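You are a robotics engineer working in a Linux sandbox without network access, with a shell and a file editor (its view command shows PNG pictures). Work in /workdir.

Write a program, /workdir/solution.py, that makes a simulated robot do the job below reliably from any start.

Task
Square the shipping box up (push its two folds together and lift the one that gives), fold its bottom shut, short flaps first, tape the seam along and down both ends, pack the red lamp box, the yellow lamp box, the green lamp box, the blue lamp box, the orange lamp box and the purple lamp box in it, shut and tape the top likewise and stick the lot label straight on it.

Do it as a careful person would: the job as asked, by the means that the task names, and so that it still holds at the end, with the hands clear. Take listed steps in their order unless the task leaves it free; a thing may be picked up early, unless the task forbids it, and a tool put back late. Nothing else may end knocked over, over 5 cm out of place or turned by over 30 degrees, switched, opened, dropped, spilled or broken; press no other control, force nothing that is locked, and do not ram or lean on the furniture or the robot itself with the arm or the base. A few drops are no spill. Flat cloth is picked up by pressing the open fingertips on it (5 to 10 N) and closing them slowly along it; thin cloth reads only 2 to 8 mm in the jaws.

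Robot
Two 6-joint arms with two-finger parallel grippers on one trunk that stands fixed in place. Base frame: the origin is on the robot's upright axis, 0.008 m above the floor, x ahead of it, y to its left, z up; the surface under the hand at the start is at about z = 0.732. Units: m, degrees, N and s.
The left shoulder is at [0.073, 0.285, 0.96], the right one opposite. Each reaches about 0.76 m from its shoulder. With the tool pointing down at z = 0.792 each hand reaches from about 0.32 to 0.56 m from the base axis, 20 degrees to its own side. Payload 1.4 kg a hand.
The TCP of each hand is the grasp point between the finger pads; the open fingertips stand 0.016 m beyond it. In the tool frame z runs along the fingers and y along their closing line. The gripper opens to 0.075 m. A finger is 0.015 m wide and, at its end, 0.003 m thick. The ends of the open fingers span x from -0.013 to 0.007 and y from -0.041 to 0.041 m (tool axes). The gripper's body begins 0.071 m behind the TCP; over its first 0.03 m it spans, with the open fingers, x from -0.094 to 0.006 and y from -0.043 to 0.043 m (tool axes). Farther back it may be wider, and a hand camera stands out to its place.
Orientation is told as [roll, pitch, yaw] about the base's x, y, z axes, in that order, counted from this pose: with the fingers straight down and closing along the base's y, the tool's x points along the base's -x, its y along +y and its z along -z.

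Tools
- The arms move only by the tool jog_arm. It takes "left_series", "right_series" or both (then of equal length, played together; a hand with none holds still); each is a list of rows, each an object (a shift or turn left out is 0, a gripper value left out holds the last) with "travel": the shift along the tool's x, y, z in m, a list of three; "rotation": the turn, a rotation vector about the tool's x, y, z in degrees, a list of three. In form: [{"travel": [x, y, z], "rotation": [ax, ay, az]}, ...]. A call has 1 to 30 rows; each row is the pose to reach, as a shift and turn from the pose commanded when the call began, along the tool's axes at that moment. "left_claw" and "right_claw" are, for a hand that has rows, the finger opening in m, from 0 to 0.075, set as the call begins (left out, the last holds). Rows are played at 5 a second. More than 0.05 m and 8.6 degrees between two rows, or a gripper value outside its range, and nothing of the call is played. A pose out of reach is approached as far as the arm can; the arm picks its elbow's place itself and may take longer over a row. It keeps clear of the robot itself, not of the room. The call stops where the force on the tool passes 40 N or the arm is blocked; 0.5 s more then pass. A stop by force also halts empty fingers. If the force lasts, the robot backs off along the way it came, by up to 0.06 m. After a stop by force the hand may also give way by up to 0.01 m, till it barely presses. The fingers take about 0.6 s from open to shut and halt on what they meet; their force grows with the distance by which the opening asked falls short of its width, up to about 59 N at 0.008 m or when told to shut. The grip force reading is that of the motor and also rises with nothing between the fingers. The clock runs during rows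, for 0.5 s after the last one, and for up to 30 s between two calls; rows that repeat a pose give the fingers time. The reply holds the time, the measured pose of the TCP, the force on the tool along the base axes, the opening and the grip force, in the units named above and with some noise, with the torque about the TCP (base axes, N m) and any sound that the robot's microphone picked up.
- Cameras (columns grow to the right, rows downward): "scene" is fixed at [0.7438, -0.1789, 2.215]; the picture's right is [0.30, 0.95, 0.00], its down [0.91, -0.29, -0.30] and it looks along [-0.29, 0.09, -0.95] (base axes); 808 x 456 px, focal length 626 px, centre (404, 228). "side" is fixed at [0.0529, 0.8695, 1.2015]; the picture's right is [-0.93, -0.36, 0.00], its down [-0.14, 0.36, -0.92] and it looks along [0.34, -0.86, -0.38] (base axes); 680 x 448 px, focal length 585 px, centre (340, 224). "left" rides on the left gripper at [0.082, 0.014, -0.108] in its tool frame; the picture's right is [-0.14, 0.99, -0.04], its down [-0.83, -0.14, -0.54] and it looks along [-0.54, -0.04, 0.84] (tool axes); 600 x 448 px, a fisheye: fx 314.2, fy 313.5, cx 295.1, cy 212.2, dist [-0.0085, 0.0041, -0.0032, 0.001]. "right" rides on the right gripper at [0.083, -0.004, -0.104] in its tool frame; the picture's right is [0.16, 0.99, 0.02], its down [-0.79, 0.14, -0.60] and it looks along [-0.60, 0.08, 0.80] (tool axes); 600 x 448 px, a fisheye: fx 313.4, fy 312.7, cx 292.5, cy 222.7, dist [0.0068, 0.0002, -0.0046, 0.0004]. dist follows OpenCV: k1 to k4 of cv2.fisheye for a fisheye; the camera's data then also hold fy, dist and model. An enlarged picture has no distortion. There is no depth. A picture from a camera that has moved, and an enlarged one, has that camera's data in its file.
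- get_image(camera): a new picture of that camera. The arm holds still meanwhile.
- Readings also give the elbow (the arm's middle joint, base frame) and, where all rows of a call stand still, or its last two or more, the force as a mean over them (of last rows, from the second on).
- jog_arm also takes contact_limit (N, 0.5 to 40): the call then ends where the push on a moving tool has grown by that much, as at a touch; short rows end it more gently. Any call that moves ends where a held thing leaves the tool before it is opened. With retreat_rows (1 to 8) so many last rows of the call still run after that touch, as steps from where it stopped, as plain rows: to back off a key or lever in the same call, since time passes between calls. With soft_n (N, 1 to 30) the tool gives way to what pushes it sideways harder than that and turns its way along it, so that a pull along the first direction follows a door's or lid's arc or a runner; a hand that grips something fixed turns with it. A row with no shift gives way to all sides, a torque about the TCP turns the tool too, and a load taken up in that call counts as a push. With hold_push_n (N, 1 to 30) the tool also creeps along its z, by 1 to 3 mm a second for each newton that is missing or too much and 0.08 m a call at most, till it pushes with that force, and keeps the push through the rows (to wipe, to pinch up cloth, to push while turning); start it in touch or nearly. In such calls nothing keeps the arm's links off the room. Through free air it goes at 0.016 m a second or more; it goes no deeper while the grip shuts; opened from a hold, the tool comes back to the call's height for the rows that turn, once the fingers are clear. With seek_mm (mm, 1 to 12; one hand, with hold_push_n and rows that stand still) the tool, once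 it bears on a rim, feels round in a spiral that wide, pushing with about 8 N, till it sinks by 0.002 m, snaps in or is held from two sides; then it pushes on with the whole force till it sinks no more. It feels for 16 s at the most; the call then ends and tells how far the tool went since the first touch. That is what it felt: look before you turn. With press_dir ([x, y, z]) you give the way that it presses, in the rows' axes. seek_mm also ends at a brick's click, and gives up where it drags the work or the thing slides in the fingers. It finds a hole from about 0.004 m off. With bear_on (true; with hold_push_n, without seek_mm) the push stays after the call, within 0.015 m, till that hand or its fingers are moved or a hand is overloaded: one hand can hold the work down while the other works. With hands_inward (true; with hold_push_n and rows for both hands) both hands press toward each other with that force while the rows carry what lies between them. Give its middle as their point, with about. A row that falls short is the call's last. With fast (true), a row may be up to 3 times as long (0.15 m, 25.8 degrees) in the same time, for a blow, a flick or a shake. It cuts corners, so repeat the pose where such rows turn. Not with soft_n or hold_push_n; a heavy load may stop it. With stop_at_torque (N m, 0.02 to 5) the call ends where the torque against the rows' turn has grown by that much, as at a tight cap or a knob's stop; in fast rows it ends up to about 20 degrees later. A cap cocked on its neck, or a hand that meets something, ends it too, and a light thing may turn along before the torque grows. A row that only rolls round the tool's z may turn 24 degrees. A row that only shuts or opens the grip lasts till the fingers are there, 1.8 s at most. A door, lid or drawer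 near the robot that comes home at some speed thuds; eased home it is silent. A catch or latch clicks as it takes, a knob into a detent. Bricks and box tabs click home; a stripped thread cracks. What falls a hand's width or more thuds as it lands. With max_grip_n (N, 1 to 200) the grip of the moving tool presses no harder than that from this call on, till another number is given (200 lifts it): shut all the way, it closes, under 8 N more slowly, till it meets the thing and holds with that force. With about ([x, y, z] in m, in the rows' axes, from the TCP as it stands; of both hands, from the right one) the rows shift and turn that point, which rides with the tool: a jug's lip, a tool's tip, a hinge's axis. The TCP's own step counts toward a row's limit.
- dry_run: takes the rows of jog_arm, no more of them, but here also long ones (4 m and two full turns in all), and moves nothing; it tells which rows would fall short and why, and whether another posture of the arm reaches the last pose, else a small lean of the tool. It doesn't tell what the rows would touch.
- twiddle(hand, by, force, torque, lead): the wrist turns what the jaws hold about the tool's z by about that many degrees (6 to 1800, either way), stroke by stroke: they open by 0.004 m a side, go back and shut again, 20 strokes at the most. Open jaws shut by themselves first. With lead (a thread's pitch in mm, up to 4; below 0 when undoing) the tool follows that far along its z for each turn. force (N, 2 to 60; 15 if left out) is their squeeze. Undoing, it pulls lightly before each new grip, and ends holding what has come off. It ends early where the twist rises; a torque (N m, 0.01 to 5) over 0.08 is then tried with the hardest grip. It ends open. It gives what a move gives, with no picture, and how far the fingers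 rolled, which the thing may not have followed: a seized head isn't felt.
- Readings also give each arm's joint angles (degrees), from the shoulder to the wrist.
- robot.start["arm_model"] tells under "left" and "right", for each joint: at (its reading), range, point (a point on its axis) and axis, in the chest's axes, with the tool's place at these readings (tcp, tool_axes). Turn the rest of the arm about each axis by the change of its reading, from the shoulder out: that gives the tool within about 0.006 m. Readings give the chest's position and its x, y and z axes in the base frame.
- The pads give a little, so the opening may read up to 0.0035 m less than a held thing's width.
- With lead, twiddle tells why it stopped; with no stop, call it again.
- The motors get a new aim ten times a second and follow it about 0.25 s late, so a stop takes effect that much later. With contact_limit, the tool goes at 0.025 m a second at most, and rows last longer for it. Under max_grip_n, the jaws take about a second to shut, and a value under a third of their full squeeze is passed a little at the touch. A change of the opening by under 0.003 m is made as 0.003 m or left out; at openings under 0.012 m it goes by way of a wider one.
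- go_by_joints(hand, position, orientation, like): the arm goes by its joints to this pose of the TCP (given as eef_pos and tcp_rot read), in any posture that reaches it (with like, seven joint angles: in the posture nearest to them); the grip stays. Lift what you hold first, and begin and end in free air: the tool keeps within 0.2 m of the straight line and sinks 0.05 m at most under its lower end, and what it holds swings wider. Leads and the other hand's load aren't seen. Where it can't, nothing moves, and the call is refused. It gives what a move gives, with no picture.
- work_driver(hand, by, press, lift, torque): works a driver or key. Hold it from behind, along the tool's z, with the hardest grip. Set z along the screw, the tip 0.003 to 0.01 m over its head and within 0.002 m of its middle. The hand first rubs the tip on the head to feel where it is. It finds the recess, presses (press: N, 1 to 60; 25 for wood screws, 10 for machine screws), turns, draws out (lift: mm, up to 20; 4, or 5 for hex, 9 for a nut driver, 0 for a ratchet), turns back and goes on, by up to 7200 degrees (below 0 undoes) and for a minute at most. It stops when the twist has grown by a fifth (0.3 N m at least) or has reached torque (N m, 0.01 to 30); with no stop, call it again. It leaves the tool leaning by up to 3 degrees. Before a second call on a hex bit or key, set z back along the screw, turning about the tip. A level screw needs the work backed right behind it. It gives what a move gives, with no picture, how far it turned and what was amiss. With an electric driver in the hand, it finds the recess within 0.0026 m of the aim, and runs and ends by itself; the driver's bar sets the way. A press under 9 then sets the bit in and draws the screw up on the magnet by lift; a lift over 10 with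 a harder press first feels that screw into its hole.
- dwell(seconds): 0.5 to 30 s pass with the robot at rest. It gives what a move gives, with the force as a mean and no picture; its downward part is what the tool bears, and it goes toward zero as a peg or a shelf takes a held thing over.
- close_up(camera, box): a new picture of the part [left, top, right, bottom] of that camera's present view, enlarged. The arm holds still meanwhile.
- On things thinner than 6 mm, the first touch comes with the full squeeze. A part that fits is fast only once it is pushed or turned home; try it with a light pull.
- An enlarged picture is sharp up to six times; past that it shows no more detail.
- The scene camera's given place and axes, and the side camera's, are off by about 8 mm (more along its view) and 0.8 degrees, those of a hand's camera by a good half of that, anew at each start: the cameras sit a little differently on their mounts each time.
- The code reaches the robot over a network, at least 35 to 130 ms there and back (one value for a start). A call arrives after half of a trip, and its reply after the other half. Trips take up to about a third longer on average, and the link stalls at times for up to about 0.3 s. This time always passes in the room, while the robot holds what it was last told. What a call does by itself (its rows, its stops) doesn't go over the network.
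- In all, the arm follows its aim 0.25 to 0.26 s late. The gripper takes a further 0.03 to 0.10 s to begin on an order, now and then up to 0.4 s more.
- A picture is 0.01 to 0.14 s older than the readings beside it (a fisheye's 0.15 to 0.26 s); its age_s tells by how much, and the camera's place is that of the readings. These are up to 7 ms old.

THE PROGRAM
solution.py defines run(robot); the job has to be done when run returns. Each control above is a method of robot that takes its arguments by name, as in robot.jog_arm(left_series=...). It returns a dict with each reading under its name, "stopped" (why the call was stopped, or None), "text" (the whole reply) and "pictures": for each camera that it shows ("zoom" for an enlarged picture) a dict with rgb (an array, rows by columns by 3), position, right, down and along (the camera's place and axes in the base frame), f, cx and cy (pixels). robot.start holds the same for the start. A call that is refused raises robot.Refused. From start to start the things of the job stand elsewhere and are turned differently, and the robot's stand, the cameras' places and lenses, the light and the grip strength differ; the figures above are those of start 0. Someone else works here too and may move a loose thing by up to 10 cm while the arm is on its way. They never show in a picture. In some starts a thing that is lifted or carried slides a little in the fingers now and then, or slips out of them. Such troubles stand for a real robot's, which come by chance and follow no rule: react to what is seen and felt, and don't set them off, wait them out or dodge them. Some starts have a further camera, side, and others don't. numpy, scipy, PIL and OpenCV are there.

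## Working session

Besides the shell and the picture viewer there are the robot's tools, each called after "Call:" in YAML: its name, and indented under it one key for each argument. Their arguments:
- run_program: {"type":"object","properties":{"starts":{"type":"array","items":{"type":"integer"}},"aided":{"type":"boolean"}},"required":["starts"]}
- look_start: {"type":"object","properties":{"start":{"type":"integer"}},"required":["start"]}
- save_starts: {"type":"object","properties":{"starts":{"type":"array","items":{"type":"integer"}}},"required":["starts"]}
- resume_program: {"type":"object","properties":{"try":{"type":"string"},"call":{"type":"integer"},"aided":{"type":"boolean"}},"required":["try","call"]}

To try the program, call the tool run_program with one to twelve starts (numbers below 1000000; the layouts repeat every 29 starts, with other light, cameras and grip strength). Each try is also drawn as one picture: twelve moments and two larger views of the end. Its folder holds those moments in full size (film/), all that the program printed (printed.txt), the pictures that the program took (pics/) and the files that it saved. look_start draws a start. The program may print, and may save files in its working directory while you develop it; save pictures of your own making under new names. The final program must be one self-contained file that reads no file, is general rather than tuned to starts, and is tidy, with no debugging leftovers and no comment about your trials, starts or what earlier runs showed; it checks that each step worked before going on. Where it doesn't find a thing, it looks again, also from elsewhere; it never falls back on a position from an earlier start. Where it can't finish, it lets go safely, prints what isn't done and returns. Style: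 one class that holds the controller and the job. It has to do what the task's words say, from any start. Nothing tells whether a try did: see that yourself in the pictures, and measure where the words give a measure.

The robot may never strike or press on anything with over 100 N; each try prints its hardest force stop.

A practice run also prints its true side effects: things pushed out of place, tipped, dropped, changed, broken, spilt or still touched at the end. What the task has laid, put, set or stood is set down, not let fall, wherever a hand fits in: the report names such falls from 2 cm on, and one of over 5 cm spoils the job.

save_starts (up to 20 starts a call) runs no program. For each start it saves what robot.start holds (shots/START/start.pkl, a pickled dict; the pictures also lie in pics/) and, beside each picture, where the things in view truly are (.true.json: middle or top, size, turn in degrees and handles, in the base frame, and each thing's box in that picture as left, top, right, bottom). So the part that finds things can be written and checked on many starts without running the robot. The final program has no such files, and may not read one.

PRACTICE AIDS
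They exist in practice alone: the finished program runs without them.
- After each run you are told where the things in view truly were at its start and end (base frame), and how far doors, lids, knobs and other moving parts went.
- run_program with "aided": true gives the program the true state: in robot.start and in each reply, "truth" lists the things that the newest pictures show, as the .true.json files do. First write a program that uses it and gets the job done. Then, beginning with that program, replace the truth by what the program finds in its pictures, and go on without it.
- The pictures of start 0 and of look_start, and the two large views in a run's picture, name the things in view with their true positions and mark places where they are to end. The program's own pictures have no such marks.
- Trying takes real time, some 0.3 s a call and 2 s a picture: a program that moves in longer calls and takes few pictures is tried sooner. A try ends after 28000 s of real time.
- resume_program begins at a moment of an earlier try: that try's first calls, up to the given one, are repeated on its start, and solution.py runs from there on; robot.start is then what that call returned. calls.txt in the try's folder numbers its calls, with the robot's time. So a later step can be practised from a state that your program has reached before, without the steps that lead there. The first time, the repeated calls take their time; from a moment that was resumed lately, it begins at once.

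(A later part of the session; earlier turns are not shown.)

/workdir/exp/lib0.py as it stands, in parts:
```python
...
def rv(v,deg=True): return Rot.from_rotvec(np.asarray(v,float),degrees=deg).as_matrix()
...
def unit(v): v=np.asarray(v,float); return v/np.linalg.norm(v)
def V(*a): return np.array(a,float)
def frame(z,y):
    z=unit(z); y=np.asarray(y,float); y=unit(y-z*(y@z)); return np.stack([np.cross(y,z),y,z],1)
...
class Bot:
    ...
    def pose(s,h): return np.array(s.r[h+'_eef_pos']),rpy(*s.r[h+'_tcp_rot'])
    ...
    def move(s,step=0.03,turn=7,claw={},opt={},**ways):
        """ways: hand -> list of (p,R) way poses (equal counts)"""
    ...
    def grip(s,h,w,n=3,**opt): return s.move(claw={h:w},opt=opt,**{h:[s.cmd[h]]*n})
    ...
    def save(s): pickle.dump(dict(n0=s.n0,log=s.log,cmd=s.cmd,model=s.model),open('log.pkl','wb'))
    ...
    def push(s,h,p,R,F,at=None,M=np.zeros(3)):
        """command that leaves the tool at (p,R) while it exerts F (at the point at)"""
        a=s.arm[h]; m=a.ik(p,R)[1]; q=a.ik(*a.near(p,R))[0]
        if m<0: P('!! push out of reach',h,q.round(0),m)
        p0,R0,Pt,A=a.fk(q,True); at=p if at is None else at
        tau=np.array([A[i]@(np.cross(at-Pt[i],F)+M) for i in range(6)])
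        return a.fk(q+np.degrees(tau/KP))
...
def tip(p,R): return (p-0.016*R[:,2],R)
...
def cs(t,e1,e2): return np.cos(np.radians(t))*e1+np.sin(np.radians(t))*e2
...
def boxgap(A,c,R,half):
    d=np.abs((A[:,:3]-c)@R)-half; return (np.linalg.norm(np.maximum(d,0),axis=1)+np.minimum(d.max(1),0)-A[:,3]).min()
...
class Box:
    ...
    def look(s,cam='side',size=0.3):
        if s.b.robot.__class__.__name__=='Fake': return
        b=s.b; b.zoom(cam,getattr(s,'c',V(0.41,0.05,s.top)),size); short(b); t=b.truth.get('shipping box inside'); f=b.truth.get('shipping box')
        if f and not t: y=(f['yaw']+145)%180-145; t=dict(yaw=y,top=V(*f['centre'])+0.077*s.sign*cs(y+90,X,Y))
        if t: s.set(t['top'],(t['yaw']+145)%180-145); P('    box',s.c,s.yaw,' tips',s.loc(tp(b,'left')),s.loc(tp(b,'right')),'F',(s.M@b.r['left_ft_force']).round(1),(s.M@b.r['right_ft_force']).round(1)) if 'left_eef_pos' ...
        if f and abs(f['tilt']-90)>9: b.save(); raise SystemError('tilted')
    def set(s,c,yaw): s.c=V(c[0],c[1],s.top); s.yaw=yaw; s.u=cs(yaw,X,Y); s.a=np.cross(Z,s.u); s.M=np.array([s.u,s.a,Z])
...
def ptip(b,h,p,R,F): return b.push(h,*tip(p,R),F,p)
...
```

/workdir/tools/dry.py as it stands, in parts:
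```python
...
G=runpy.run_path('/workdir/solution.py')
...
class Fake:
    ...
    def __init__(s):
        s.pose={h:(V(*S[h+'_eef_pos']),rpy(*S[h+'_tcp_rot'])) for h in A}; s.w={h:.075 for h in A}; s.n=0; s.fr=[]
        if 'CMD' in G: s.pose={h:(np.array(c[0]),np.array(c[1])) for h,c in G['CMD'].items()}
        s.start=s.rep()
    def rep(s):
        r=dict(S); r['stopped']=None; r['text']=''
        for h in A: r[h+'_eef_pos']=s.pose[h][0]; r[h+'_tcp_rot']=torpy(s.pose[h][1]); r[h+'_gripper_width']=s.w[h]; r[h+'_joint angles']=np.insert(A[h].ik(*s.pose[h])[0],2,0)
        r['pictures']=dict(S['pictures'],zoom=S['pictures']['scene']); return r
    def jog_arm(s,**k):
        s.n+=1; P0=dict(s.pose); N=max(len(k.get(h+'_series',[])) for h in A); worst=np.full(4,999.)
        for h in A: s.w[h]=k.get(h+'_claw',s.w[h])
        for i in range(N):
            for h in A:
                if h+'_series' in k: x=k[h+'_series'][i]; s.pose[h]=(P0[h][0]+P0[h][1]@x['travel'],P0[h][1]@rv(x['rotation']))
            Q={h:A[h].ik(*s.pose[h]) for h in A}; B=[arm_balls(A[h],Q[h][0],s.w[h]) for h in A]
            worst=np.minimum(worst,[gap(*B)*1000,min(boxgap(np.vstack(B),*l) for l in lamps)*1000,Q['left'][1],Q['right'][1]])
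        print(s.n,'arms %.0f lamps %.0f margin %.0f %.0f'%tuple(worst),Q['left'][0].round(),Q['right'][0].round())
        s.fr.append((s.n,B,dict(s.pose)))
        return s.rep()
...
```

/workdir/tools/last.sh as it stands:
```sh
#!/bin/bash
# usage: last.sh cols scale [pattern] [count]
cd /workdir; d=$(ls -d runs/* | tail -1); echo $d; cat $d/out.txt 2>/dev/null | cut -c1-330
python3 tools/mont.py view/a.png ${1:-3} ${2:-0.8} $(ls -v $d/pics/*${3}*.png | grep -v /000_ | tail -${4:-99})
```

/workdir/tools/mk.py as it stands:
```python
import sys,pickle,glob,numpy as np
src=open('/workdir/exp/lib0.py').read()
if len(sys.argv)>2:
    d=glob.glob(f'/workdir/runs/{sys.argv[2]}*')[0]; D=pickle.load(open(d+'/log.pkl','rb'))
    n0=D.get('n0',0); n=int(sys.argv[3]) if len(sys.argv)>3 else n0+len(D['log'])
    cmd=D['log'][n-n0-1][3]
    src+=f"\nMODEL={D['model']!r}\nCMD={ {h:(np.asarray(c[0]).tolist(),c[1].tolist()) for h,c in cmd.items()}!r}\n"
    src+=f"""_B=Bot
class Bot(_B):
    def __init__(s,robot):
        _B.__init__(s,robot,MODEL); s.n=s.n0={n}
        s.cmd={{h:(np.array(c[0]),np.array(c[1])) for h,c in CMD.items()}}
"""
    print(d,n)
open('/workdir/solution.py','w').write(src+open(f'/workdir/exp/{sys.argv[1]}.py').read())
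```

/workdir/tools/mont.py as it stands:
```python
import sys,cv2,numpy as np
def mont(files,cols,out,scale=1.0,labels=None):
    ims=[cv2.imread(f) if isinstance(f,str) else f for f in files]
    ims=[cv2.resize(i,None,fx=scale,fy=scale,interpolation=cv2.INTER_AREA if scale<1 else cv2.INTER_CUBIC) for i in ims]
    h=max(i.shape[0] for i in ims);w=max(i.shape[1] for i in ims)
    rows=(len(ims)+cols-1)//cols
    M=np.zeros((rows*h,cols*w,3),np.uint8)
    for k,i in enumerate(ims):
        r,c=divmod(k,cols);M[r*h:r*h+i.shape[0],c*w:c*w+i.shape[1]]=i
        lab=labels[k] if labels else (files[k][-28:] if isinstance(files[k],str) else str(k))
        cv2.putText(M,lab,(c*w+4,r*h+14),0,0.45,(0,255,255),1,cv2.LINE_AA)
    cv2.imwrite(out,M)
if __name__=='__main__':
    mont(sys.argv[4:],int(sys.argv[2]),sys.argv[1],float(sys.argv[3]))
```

Call:
resume_program:
  try: "034_start3"
  call: 112
  aided: true

```text
start 3: the program crashed; ended at 186 s after 17 calls; force stops 0; side effects: small carton back bottom is still touched; small carton front bottom is still touched; small carton does not stay where it was left; picture: runs/038_start3/film.png
truly, at the start (base frame, m): shipping box middle [0.472, 0.069, 0.735], turned -88.0 degrees; red lamp box middle [0.316, -0.224, 0.777], turned 42.0 degrees; shipping box inside top [0.423, 0.068, 0.811], turned -88.0 degrees; yellow lamp box middle [0.383, -0.257, 0.777], turned -160.0 degrees; green lamp box middle [0.384, -0.418, 0.777], turned -133.0 degrees; blue lamp box middle [0.371, -0.509, 0.777], turned 38.0 degrees; orange lamp box middle [0.493, -0.281, 0.777], turned 177.0 degrees; purple lamp box middle [0.378, -0.332, 0.777], turned -2.0 degrees; lot label middle [0.499, 0.501, 0.808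], turned -67.0 degrees; shipping box front bottom flap middle [0.379, 0.066, 0.735], turned to 0.0 degrees (shut 90.0, open 0.0); shipping box back bottom flap middle [0.383, -0.083, 0.744], turned to 0.0 degrees (shut 90.0, open 0.0); shipping box left bottom flap middle [0.382, 0.102, 0.741], turned to 0.0 degrees (shut 90.0, open 0.0); shipping box back wall middle [0.477, -0.081, 0.744], turned to 178.0 degrees (shut 90.0, open 0.0); shipping box left wall middle [0.471, 0.104, 0.741], turned to 2.0 degrees (shut 90.0, open 0.0); shipping box back top flap middle [0.57, -0.078, 0.744], turned to 0.0 degrees (shut 90.0, open 0.0); shipping box left top flap middle [0.561, 0.107, 0.741], turned to 0.0 degrees (shut 90.0, open 0.0)
truly, at the end (base frame, m): shipping box middle [0.487, 0.057, 0.955], turned 144.0 degrees; red lamp box middle [0.316, -0.224, 0.777], turned 42.0 degrees; shipping box inside top [0.45, -0.018, 0.919], turned 144.0 degrees; yellow lamp box middle [0.383, -0.257, 0.777], turned -160.0 degrees; green lamp box middle [0.384, -0.418, 0.777], turned -133.0 degrees; blue lamp box middle [0.371, -0.509, 0.777], turned 38.0 degrees; orange lamp box middle [0.493, -0.281, 0.777], turned 177.0 degrees; purple lamp box middle [0.378, -0.332, 0.777], turned -2.0 degrees; lot label middle [0.499, 0.501, 0.808], turned -67.0 degrees; shipping box left bottom flap middle [0.497, -0.064, 0.95], turned to 75.2 degrees (shut 90.0, open 0.0); shipping box right bottom flap middle [0.388, 0.022, 0.893], turned to 88.1 degrees (shut 90.0, open 0.0); shipping box left wall middle [0.564, -0.049, 0.93], turned to 87.3 degrees (shut 90.0, open 0.0); shipping box back bottom flap middle [0.413, -0.076, 0.887], turned to 21.0 degrees (shut 90.0, open 0.0);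 shipping box front bottom flap middle [0.427, 0.002, 1.002], turned to 0.3 degrees (shut 90.0, open 0.0); shipping box right wall middle [0.393, 0.075, 0.855], turned to 87.3 degrees (shut 90.0, open 0.0); shipping box back wall middle [0.47, -0.031, 0.83], turned to 92.6 degrees (shut 90.0, open 0.0)
truly, parts that move: shipping box front bottom flap turns from 90 (shut) to 0 (open) degrees: 0 at the start, -1 to 0.4 on the way, 0.3 at the end; shipping box back bottom flap turns from 90 (shut) to 0 (open) degrees: 0 at the start, 0 to 60.3 on the way, 21 at the end; shipping box left bottom flap turns from 90 (shut) to 0 (open) degrees: 0 at the start, 0 to 100.1 on the way, 75.2 at the end; shipping box back wall turns from 90 (shut) to 0 (open) degrees: 178 at the start, 90.8 to 178 on the way, 92.6 at the end; shipping box left wall turns from 90 (shut) to 0 (open) degrees: 2 at the start, 2 to 89.2 on the way, 87.3 at the end; shipping box back top flap turns from 90 (shut) to 0 (open) degrees: 0 at the start, 0 to 0.7 on the way, 0.7 at the end; shipping box left top flap turns from 90 (shut) to 0 (open) degrees: 0 at the start, 0 to 0.2 on the way, 0.2 at the end; shipping box right bottom flap turns from 90 (shut) to 0 (open) degrees: 112.2 at the start, 59 to 115 on the way, 88.1 at the end
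Traceback (most recent call last):
  File "solution.py", line 251, in run
    if al in(55,92): B.look()
                     ~~~~~~^^
  File "solution.py", line 209, in look
    if f and abs(f['tilt']-90)>9: b.save(); raise SystemError('tilted')
                                            ^^^^^^^^^^^^^^^^^^^^^^^^^^^
SystemError: tilted
```

```bash
cd /workdir && tools/last.sh 5 0.5 zoom 10
```

```text
runs/038_start3
  [115] [0.371, -0.012, 0.864] -89.0 90 th [90.9, 89.1] bb=15.3 fb=0.3 lb=100.0 rb=115.0 rt=-0.0
    box [ 0.448  -0.0107  0.9205] -89.0  tips [-0.0704  0.0821 -0.0073] [ 0.0677  0.0768 -0.0021] F [1.2 3.3 4.1] [-0.7  0.4  4.7]
  [117] [0.37, -0.012, 0.864] -88.0 90 th [91.4, 88.6] bb=31.9 fb=0.3 lb=84.1 rb=104.8 rt=-0.0
    box [ 0.447  -0.0093  0.9205] -88.0  tips [-0.068   0.085  -0.0017] [0.0691 0.0776 0.0051] F [0.9 4.8 0.4] [ 0.4 -0.7  4.9]
STOP stopped in row 5 (right hand): the held thing left the tool; the commanded pose is now the measured one
  [121] [0.372, -0.01, 0.865] -87.0 90 th [87.4, 87.4] bb=60.3 fb=-1.0 lb=86.3 rb=91.2 rt=-0.0
    box [ 0.4489 -0.006   0.9205] -87.0  tips [-0.0708  0.073  -0.009 ] [0.0704 0.0693 0.0093] F [0.4 2.4 3.2] [ 1.  -1.4  8.1]
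  [123] [0.366, -0.028, 0.864] -94.0 90 th [87.5, 87.5] bb=27.6 fb=-1.0 lb=79.5 rb=88.1 rt=-0.0
    box [ 0.4428 -0.0334  0.9205] -94.0  tips [-0.1606  0.0356  0.058 ] [0.0945 0.0676 0.056 ] F [ 0.   1.2 -1. ] [-1.1  0.1  0. ]
!! out of reach left 22 30 [ 23.  61.  14.  89.  53. -65.] -29.2
!! push out of reach left [ 30.  56.  24.  76.  55. -56.] -13.395171719560949
      al 25 F [ 7.4 -9.4  0.8] [-5.8  4.7 -6.9]
!! push out of reach left [ 30.  56.  24.  78.  55. -57.] -3.365821248570211
      al 35 F [ 5.8 -9.  -5.4] [-2.4  6.2  6.1]
      al 45 F [ 2.7 -8.5 -8. ] [0.2 7.3 9.5]
      al 55 F [ 0.7 -8.5 -8.4] [1.3 7.6 9.2]
  [129] [0.487, 0.057, 0.955] 144.0 143 th [87.3, 87.3] bb=21.0 fb=0.3 lb=75.2 lt=0.2 rb=88.1
    box [0.5323 0.1193 0.9205] -36.0  tips [ 0.0951 -0.1442  0.0846] [-0.0803 -0.2391 -0.0413] F [10.8  7.9 14.5] [ -9.4  -9.9 -11.1]
```

View /workdir/view/a.png

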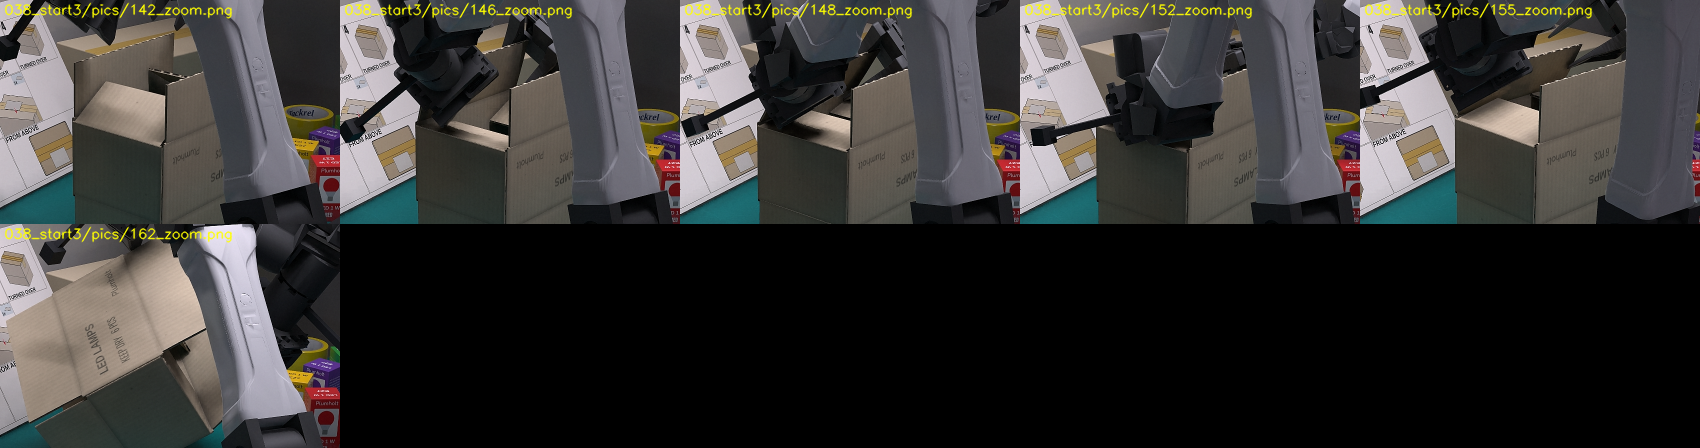

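```bash
cd /workdir
cat >> exp/lib0.py <<'E'
def plates(B,fl,H=0.1875):
    M=B.M.T; out=[(B(0,0,-H/2-0.002),M,V(.114,.079,H/2))]
    for k,n,d,z,half in(('l',-B.u,.112,-.004,.073),('r',B.u,.112,-.004,.073),('f',-B.a,.077,0,.11),('b',B.a,.077,0,.11)):
        e=cs(fl[k],Z,-n); w=np.cross(Z,n); out.append((B(0,0,z)+d*n+.0375*e,np.stack([e,w,np.cross(e,w)],1),V(.0375,half,.002)))
    return out
E
python3 - <<'E'
s=open('/workdir/tools/dry.py').read()
s=s.replace("worst=np.full(4,999.)","worst=np.full(6,999.); ex=G['run'].__globals__.get('EXTRA',lambda pose:([],[]))")
s=s.replace("Q['left'][1],Q['right'][1]])","Q['left'][1],Q['right'][1]]+[min([boxgap(x[np.linalg.norm(x[:,:3]-s.pose[h][0],axis=1)>0.035],*l) for l in ex(s.pose)[1]]+[.999])*1000 for x,h in zip(B,A)])")
s=s.replace("margin %.0f %.0f'","margin %.0f %.0f box %.0f %.0f'")
s=s.replace("s.start=s.rep()","s.w.update(G.get('WID',{})); s.start=s.rep()")
open('/workdir/tools/dry.py','w').write(s)
s=open('/workdir/tools/mk.py').read()
s=s.replace("    print(d,n)","""    r=[x[2] for x in D['log'][:n-n0] if 'left_eef_pos' in x[2]][-1]; src+=f"WID={ {h:r[h+'_gripper_width'] for h in cmd}!r}\\n"
    print(d,n)""")
open('/workdir/tools/mk.py','w').write(s)
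E
cat > exp/e23.py <<'E'
def run(robot):
    b=Bot(robot); T=0.733
    B=Box(b,T+0.1875); B.set((0.449,-0.006),-87); fl=dict(l=90,r=90,f=0,b=58)
    global EXTRA; EXTRA=lambda pose:([],plates(B,fl))
    SG={'left':-1,'right':1}
    def ori(h,t,sk=52): return rv(B.u*t)@frame(-cs(sk,Z,SG[h]*B.u),-SG[h]*B.a)
    def st(h,d,z,t,w,F=0,m=0,x=0.07):
        p=B(SG[h]*x,0.075-d,z); return b.push(h,*tip(p+w/2*cs(t,B.a,Z),ori(h,t)),-F*Z,p,m*B.u)
    def out(h): b.move(**{h:[st(h,*x) for x in((0.004,0,62,0.02),(0.008,0.004,58,0.035),(0.02,0.012,55,0.035,0,0,0.085),(0.04,0.03,50,0.035,0,0,0.135))]},step=0.012,turn=5,claw={h:0.035})
    out('right'); B.look()
    RR=ori('right',15,45)
    def arc(al,F): n=cs(al+90,Z,-B.a); return ptip(b,'right',B(0.05,0.077,0)+0.058*cs(al,Z,-B.a)-0.003*n,RR,F*unit(n-Z))
    b.move(right=[tip(B(0.14,0.04,0.08),ori('right',30,50)),arc(30,0),arc(58,4)],claw={'right':0},step=0.012); B.look()
    out('left'); B.look()
    fl['b']=90; b.move(right=[arc(x,7) for x in(65,80,92,92)],step=0.008); B.look()
    b.move(right=[arc(70,3),arc(50,0),arc(30,0),tip(B(0.16,-0.06,0.13),ori('right',40,30))],step=0.015); B.look(); fl['b']=48
    def pin(t,x=0.085,r=0.048,F=0,m=0): p=B(-x,-0.077,0)+r*cs(t,Z,B.a); return b.push('left',*tip(p,ori('left',-t,68)),-F*Z,p,-m*B.u)
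    b.move(left=[tip(B(-0.15,0,0.05),ori('left',20,60)),pin(0,0.14),pin(0)],claw={'left':0.04},step=0.015); B.look(); b.grip('left',0)
    c0,y0=B.c,B.yaw; W=[]
    for t in np.linspace(0,1,6): B.set(c0+(V(0.43,0.04,0)-c0)*t,y0+(-55-y0)*t); W.append(pin(0))
    b.move(left=W,step=0.012,turn=4); B.look()
    for ts in((15,30,45),(60,75,82)): fl['f']=ts[-1]; b.move(left=[pin(t,F=4,m=0.3) for t in ts],step=0.012,turn=5); B.look()
    fl['f']=42; b.move(left=[pin(60,F=1),pin(42)],step=0.012,turn=5); B.look()
    b.move(left=[pin(42)]*2+[pin(42,0.15)],claw={'left':0.035},step=0.012); B.look('scene')
    b.save()
E
python3 tools/mk.py e23 038 121 && python3 tools/dry.py 3 | cut -c1-60
```

```text
/workdir/runs/038_start3 121
1 arms 132 lamps 79 margin 38 32 box -11 -16 [ 21.  23. 135.
2 arms 124 lamps 130 margin 38 32 box -11 5 [ 21.  23. 135. 
3 arms 107 lamps 130 margin 39 45 box -17 5 [ 11.   3. 131. 
4 arms 172 lamps 92 margin 40 44 box 33 -0 [ 11.   3. 131. -
5 arms 169 lamps 103 margin 40 40 box 33 13 [ 11.   3. 131. 
6 arms 237 lamps 212 margin 21 40 box 21 94 [ 14.   2. 122. 
7 arms 240 lamps 212 margin 25 40 box 16 94 [ 14.   2. 122. 
8 arms 217 lamps 212 margin 24 40 box 16 126 [ 33. -27. 151.
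9 arms 223 lamps 212 margin 24 40 box 0 178 [ 10.  -3. 147. 
10 arms 282 lamps 212 margin 16 40 box -7 184 [  4.  29. 147
11 arms 266 lamps 212 margin 17 40 box -2 175 [ 11.  -6. 146
12 arms 255 lamps 212 margin 23 40 box 9 175 [ -1. -16. 150.
```

```bash
cd /workdir; cat exp/e23.py; wc -l exp/lib0.py
```

```text
def run(robot):
    b=Bot(robot); T=0.733
    B=Box(b,T+0.1875); B.set((0.449,-0.006),-87); fl=dict(l=90,r=90,f=0,b=58)
    global EXTRA; EXTRA=lambda pose:([],plates(B,fl))
    SG={'left':-1,'right':1}
    def ori(h,t,sk=52): return rv(B.u*t)@frame(-cs(sk,Z,SG[h]*B.u),-SG[h]*B.a)
    def st(h,d,z,t,w,F=0,m=0,x=0.07):
        p=B(SG[h]*x,0.075-d,z); return b.push(h,*tip(p+w/2*cs(t,B.a,Z),ori(h,t)),-F*Z,p,m*B.u)
    def out(h): b.move(**{h:[st(h,*x) for x in((0.004,0,62,0.02),(0.008,0.004,58,0.035),(0.02,0.012,55,0.035,0,0,0.085),(0.04,0.03,50,0.035,0,0,0.135))]},step=0.012,turn=5,claw={h:0.035})
    out('right'); B.look()
    RR=ori('right',15,45)
    def arc(al,F): n=cs(al+90,Z,-B.a); return ptip(b,'right',B(0.05,0.077,0)+0.058*cs(al,Z,-B.a)-0.003*n,RR,F*unit(n-Z))
    b.move(right=[tip(B(0.14,0.04,0.08),ori('right',30,50)),arc(30,0),arc(58,4)],claw={'right':0},step=0.012); B.look()
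    out('left'); B.look()
    fl['b']=90; b.move(right=[arc(x,7) for x in(65,80,92,92)],step=0.008); B.look()
    b.move(right=[arc(70,3),arc(50,0),arc(30,0),tip(B(0.16,-0.06,0.13),ori('right',40,30))],step=0.015); B.look(); fl['b']=48
    def pin(t,x=0.085,r=0.048,F=0,m=0): p=B(-x,-0.077,0)+r*cs(t,Z,B.a); return b.push('left',*tip(p,ori('left',-t,68)),-F*Z,p,-m*B.u)
    b.move(left=[tip(B(-0.15,0,0.05),ori('left',20,60)),pin(0,0.14),pin(0)],claw={'left':0.04},step=0.015); B.look(); b.grip('left',0)
    c0,y0=B.c,B.yaw; W=[]
    for t in np.linspace(0,1,6): B.set(c0+(V(0.43,0.04,0)-c0)*t,y0+(-55-y0)*t); W.append(pin(0))
    b.move(left=W,step=0.012,turn=4); B.look()
    for ts in((15,30,45),(60,75,82)): fl['f']=ts[-1]; b.move(left=[pin(t,F=4,m=0.3) for t in ts],step=0.012,turn=5); B.look()
    fl['f']=42; b.move(left=[pin(60,F=1),pin(42)],step=0.012,turn=5); B.look()
    b.move(left=[pin(42)]*2+[pin(42,0.15)],claw={'left':0.035},step=0.012); B.look('scene')
    b.save()
230 exp/lib0.py
```

Call:
resume_program:
  try: "038_start3"
  call: 121
  aided: true

```text
start 3: the program crashed; ended at 199 s after 18 calls; force stops 0; side effects: small carton front bottom is still touched; small carton does not stay where it was left; picture: runs/039_start3/film.png
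truly, at the start (base frame, m): shipping box middle [0.472, 0.069, 0.735], turned -88.0 degrees; red lamp box middle [0.316, -0.224, 0.777], turned 42.0 degrees; shipping box inside top [0.423, 0.068, 0.811], turned -88.0 degrees; yellow lamp box middle [0.383, -0.257, 0.777], turned -160.0 degrees; green lamp box middle [0.384, -0.418, 0.777], turned -133.0 degrees; blue lamp box middle [0.371, -0.509, 0.777], turned 38.0 degrees; orange lamp box middle [0.493, -0.281, 0.777], turned 177.0 degrees; purple lamp box middle [0.378, -0.332, 0.777], turned -2.0 degrees; lot label middle [0.499, 0.501, 0.808], turned -67.0 degrees; shipping box front bottom flap middle [0.379, 0.066, 0.735], turned to 0.0 degrees (shut 90.0, open 0.0); shipping box back bottom flap middle [0.383, -0.083, 0.744], turned to 0.0 degrees (shut 90.0, open 0.0); shipping box left bottom flap middle [0.382, 0.102, 0.741], turned to 0.0 degrees (shut 90.0, open 0.0); shipping box back wall middle [0.477, -0.081, 0.744], turned to 178.0 degrees (shut 90.0, open 0.0); shipping box left wall middle [0.471, 0.104, 0.741], turned to 2.0 degrees (shut 90.0, open 0.0); shipping box back top flap middle [0.57, -0.078, 0.744], turned to 0.0 degrees (shut 90.0, open 0.0); shipping box left top flap middle [0.561, 0.107, 0.741], turned to 0.0 degrees (shut 90.0, open 0.0)
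truly, at the end (base frame, m): shipping box middle [0.389, -0.026, 0.923], turned -47.0 degrees; red lamp box middle [0.316, -0.224, 0.777], turned 42.0 degrees; shipping box inside top [0.448, 0.039, 0.95], turned -47.0 degrees; yellow lamp box middle [0.383, -0.257, 0.777], turned -160.0 degrees; green lamp box middle [0.384, -0.418, 0.777], turned -133.0 degrees; blue lamp box middle [0.371, -0.509, 0.777], turned 38.0 degrees; orange lamp box middle [0.493, -0.281, 0.777], turned 177.0 degrees; purple lamp box middle [0.378, -0.332, 0.777], turned -2.0 degrees; lot label middle [0.499, 0.501, 0.808], turned -67.0 degrees; shipping box left bottom flap middle [0.4, 0.094, 0.936], turned to 81.1 degrees (shut 90.0, open 0.0); shipping box front bottom flap middle [0.399, 0.016, 1.005], turned to 19.4 degrees (shut 90.0, open 0.0); shipping box left wall middle [0.376, 0.099, 0.872], turned to 89.9 degrees (shut 90.0, open 0.0); shipping box back bottom flap middle [0.497, 0.094, 0.974], turned to 18.3 degrees (shut 90.0, open 0.0); shipping box right bottom flap middle [0.496, -0.01, 0.979], turned to 81.3 degrees (shut 90.0, open 0.0); shipping box back wall middle [0.507, 0.066, 0.886], turned to 90.1 degrees (shut 90.0, open 0.0); shipping box left top flap middle [0.376, 0.065, 0.789], turned to 0.2 degrees (shut 90.0, open 0.0)
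truly, parts that move: shipping box front bottom flap turns from 90 (shut) to 0 (open) degrees: 0 at the start, -3.8 to 19.4 on the way, 19.4 at the end; shipping box back bottom flap turns from 90 (shut) to 0 (open) degrees: 0 at the start, 0 to 60.3 on the way, 18.3 at the end; shipping box left bottom flap turns from 90 (shut) to 0 (open) degrees: 0 at the start, 0 to 100.1 on the way, 81.1 at the end; shipping box back wall turns from 90 (shut) to 0 (open) degrees: 178 at the start, 90.1 to 178 on the way, 90.1 at the end; shipping box left wall turns from 90 (shut) to 0 (open) degrees: 2 at the start, 2 to 89.9 on the way, 89.9 at the end; shipping box back top flap turns from 90 (shut) to 0 (open) degrees: 0 at the start, -1.4 to 0 on the way, -1.4 at the end; shipping box left top flap turns from 90 (shut) to 0 (open) degrees: 0 at the start, 0 to 0.2 on the way, 0.2 at the end; shipping box right bottom flap turns from 90 (shut) to 0 (open) degrees: 59 at the start, 59 to 115 on the way, 81.3 at the end
Traceback (most recent call last):
  File "solution.py", line 261, in run
    for ts in((15,30,45),(60,75,82)): fl['f']=ts[-1]; b.move(left=[pin(t,F=4,m=0.3) for t in ts],step=0.012,turn=5); B.look()
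                                                                                                                     ~~~~~~^^
  File "solution.py", line 209, in look
    if f and abs(f['tilt']-90)>9: b.save(); raise SystemError('tilted')
                                            ^^^^^^^^^^^^^^^^^^^^^^^^^^^
SystemError: tilted
```

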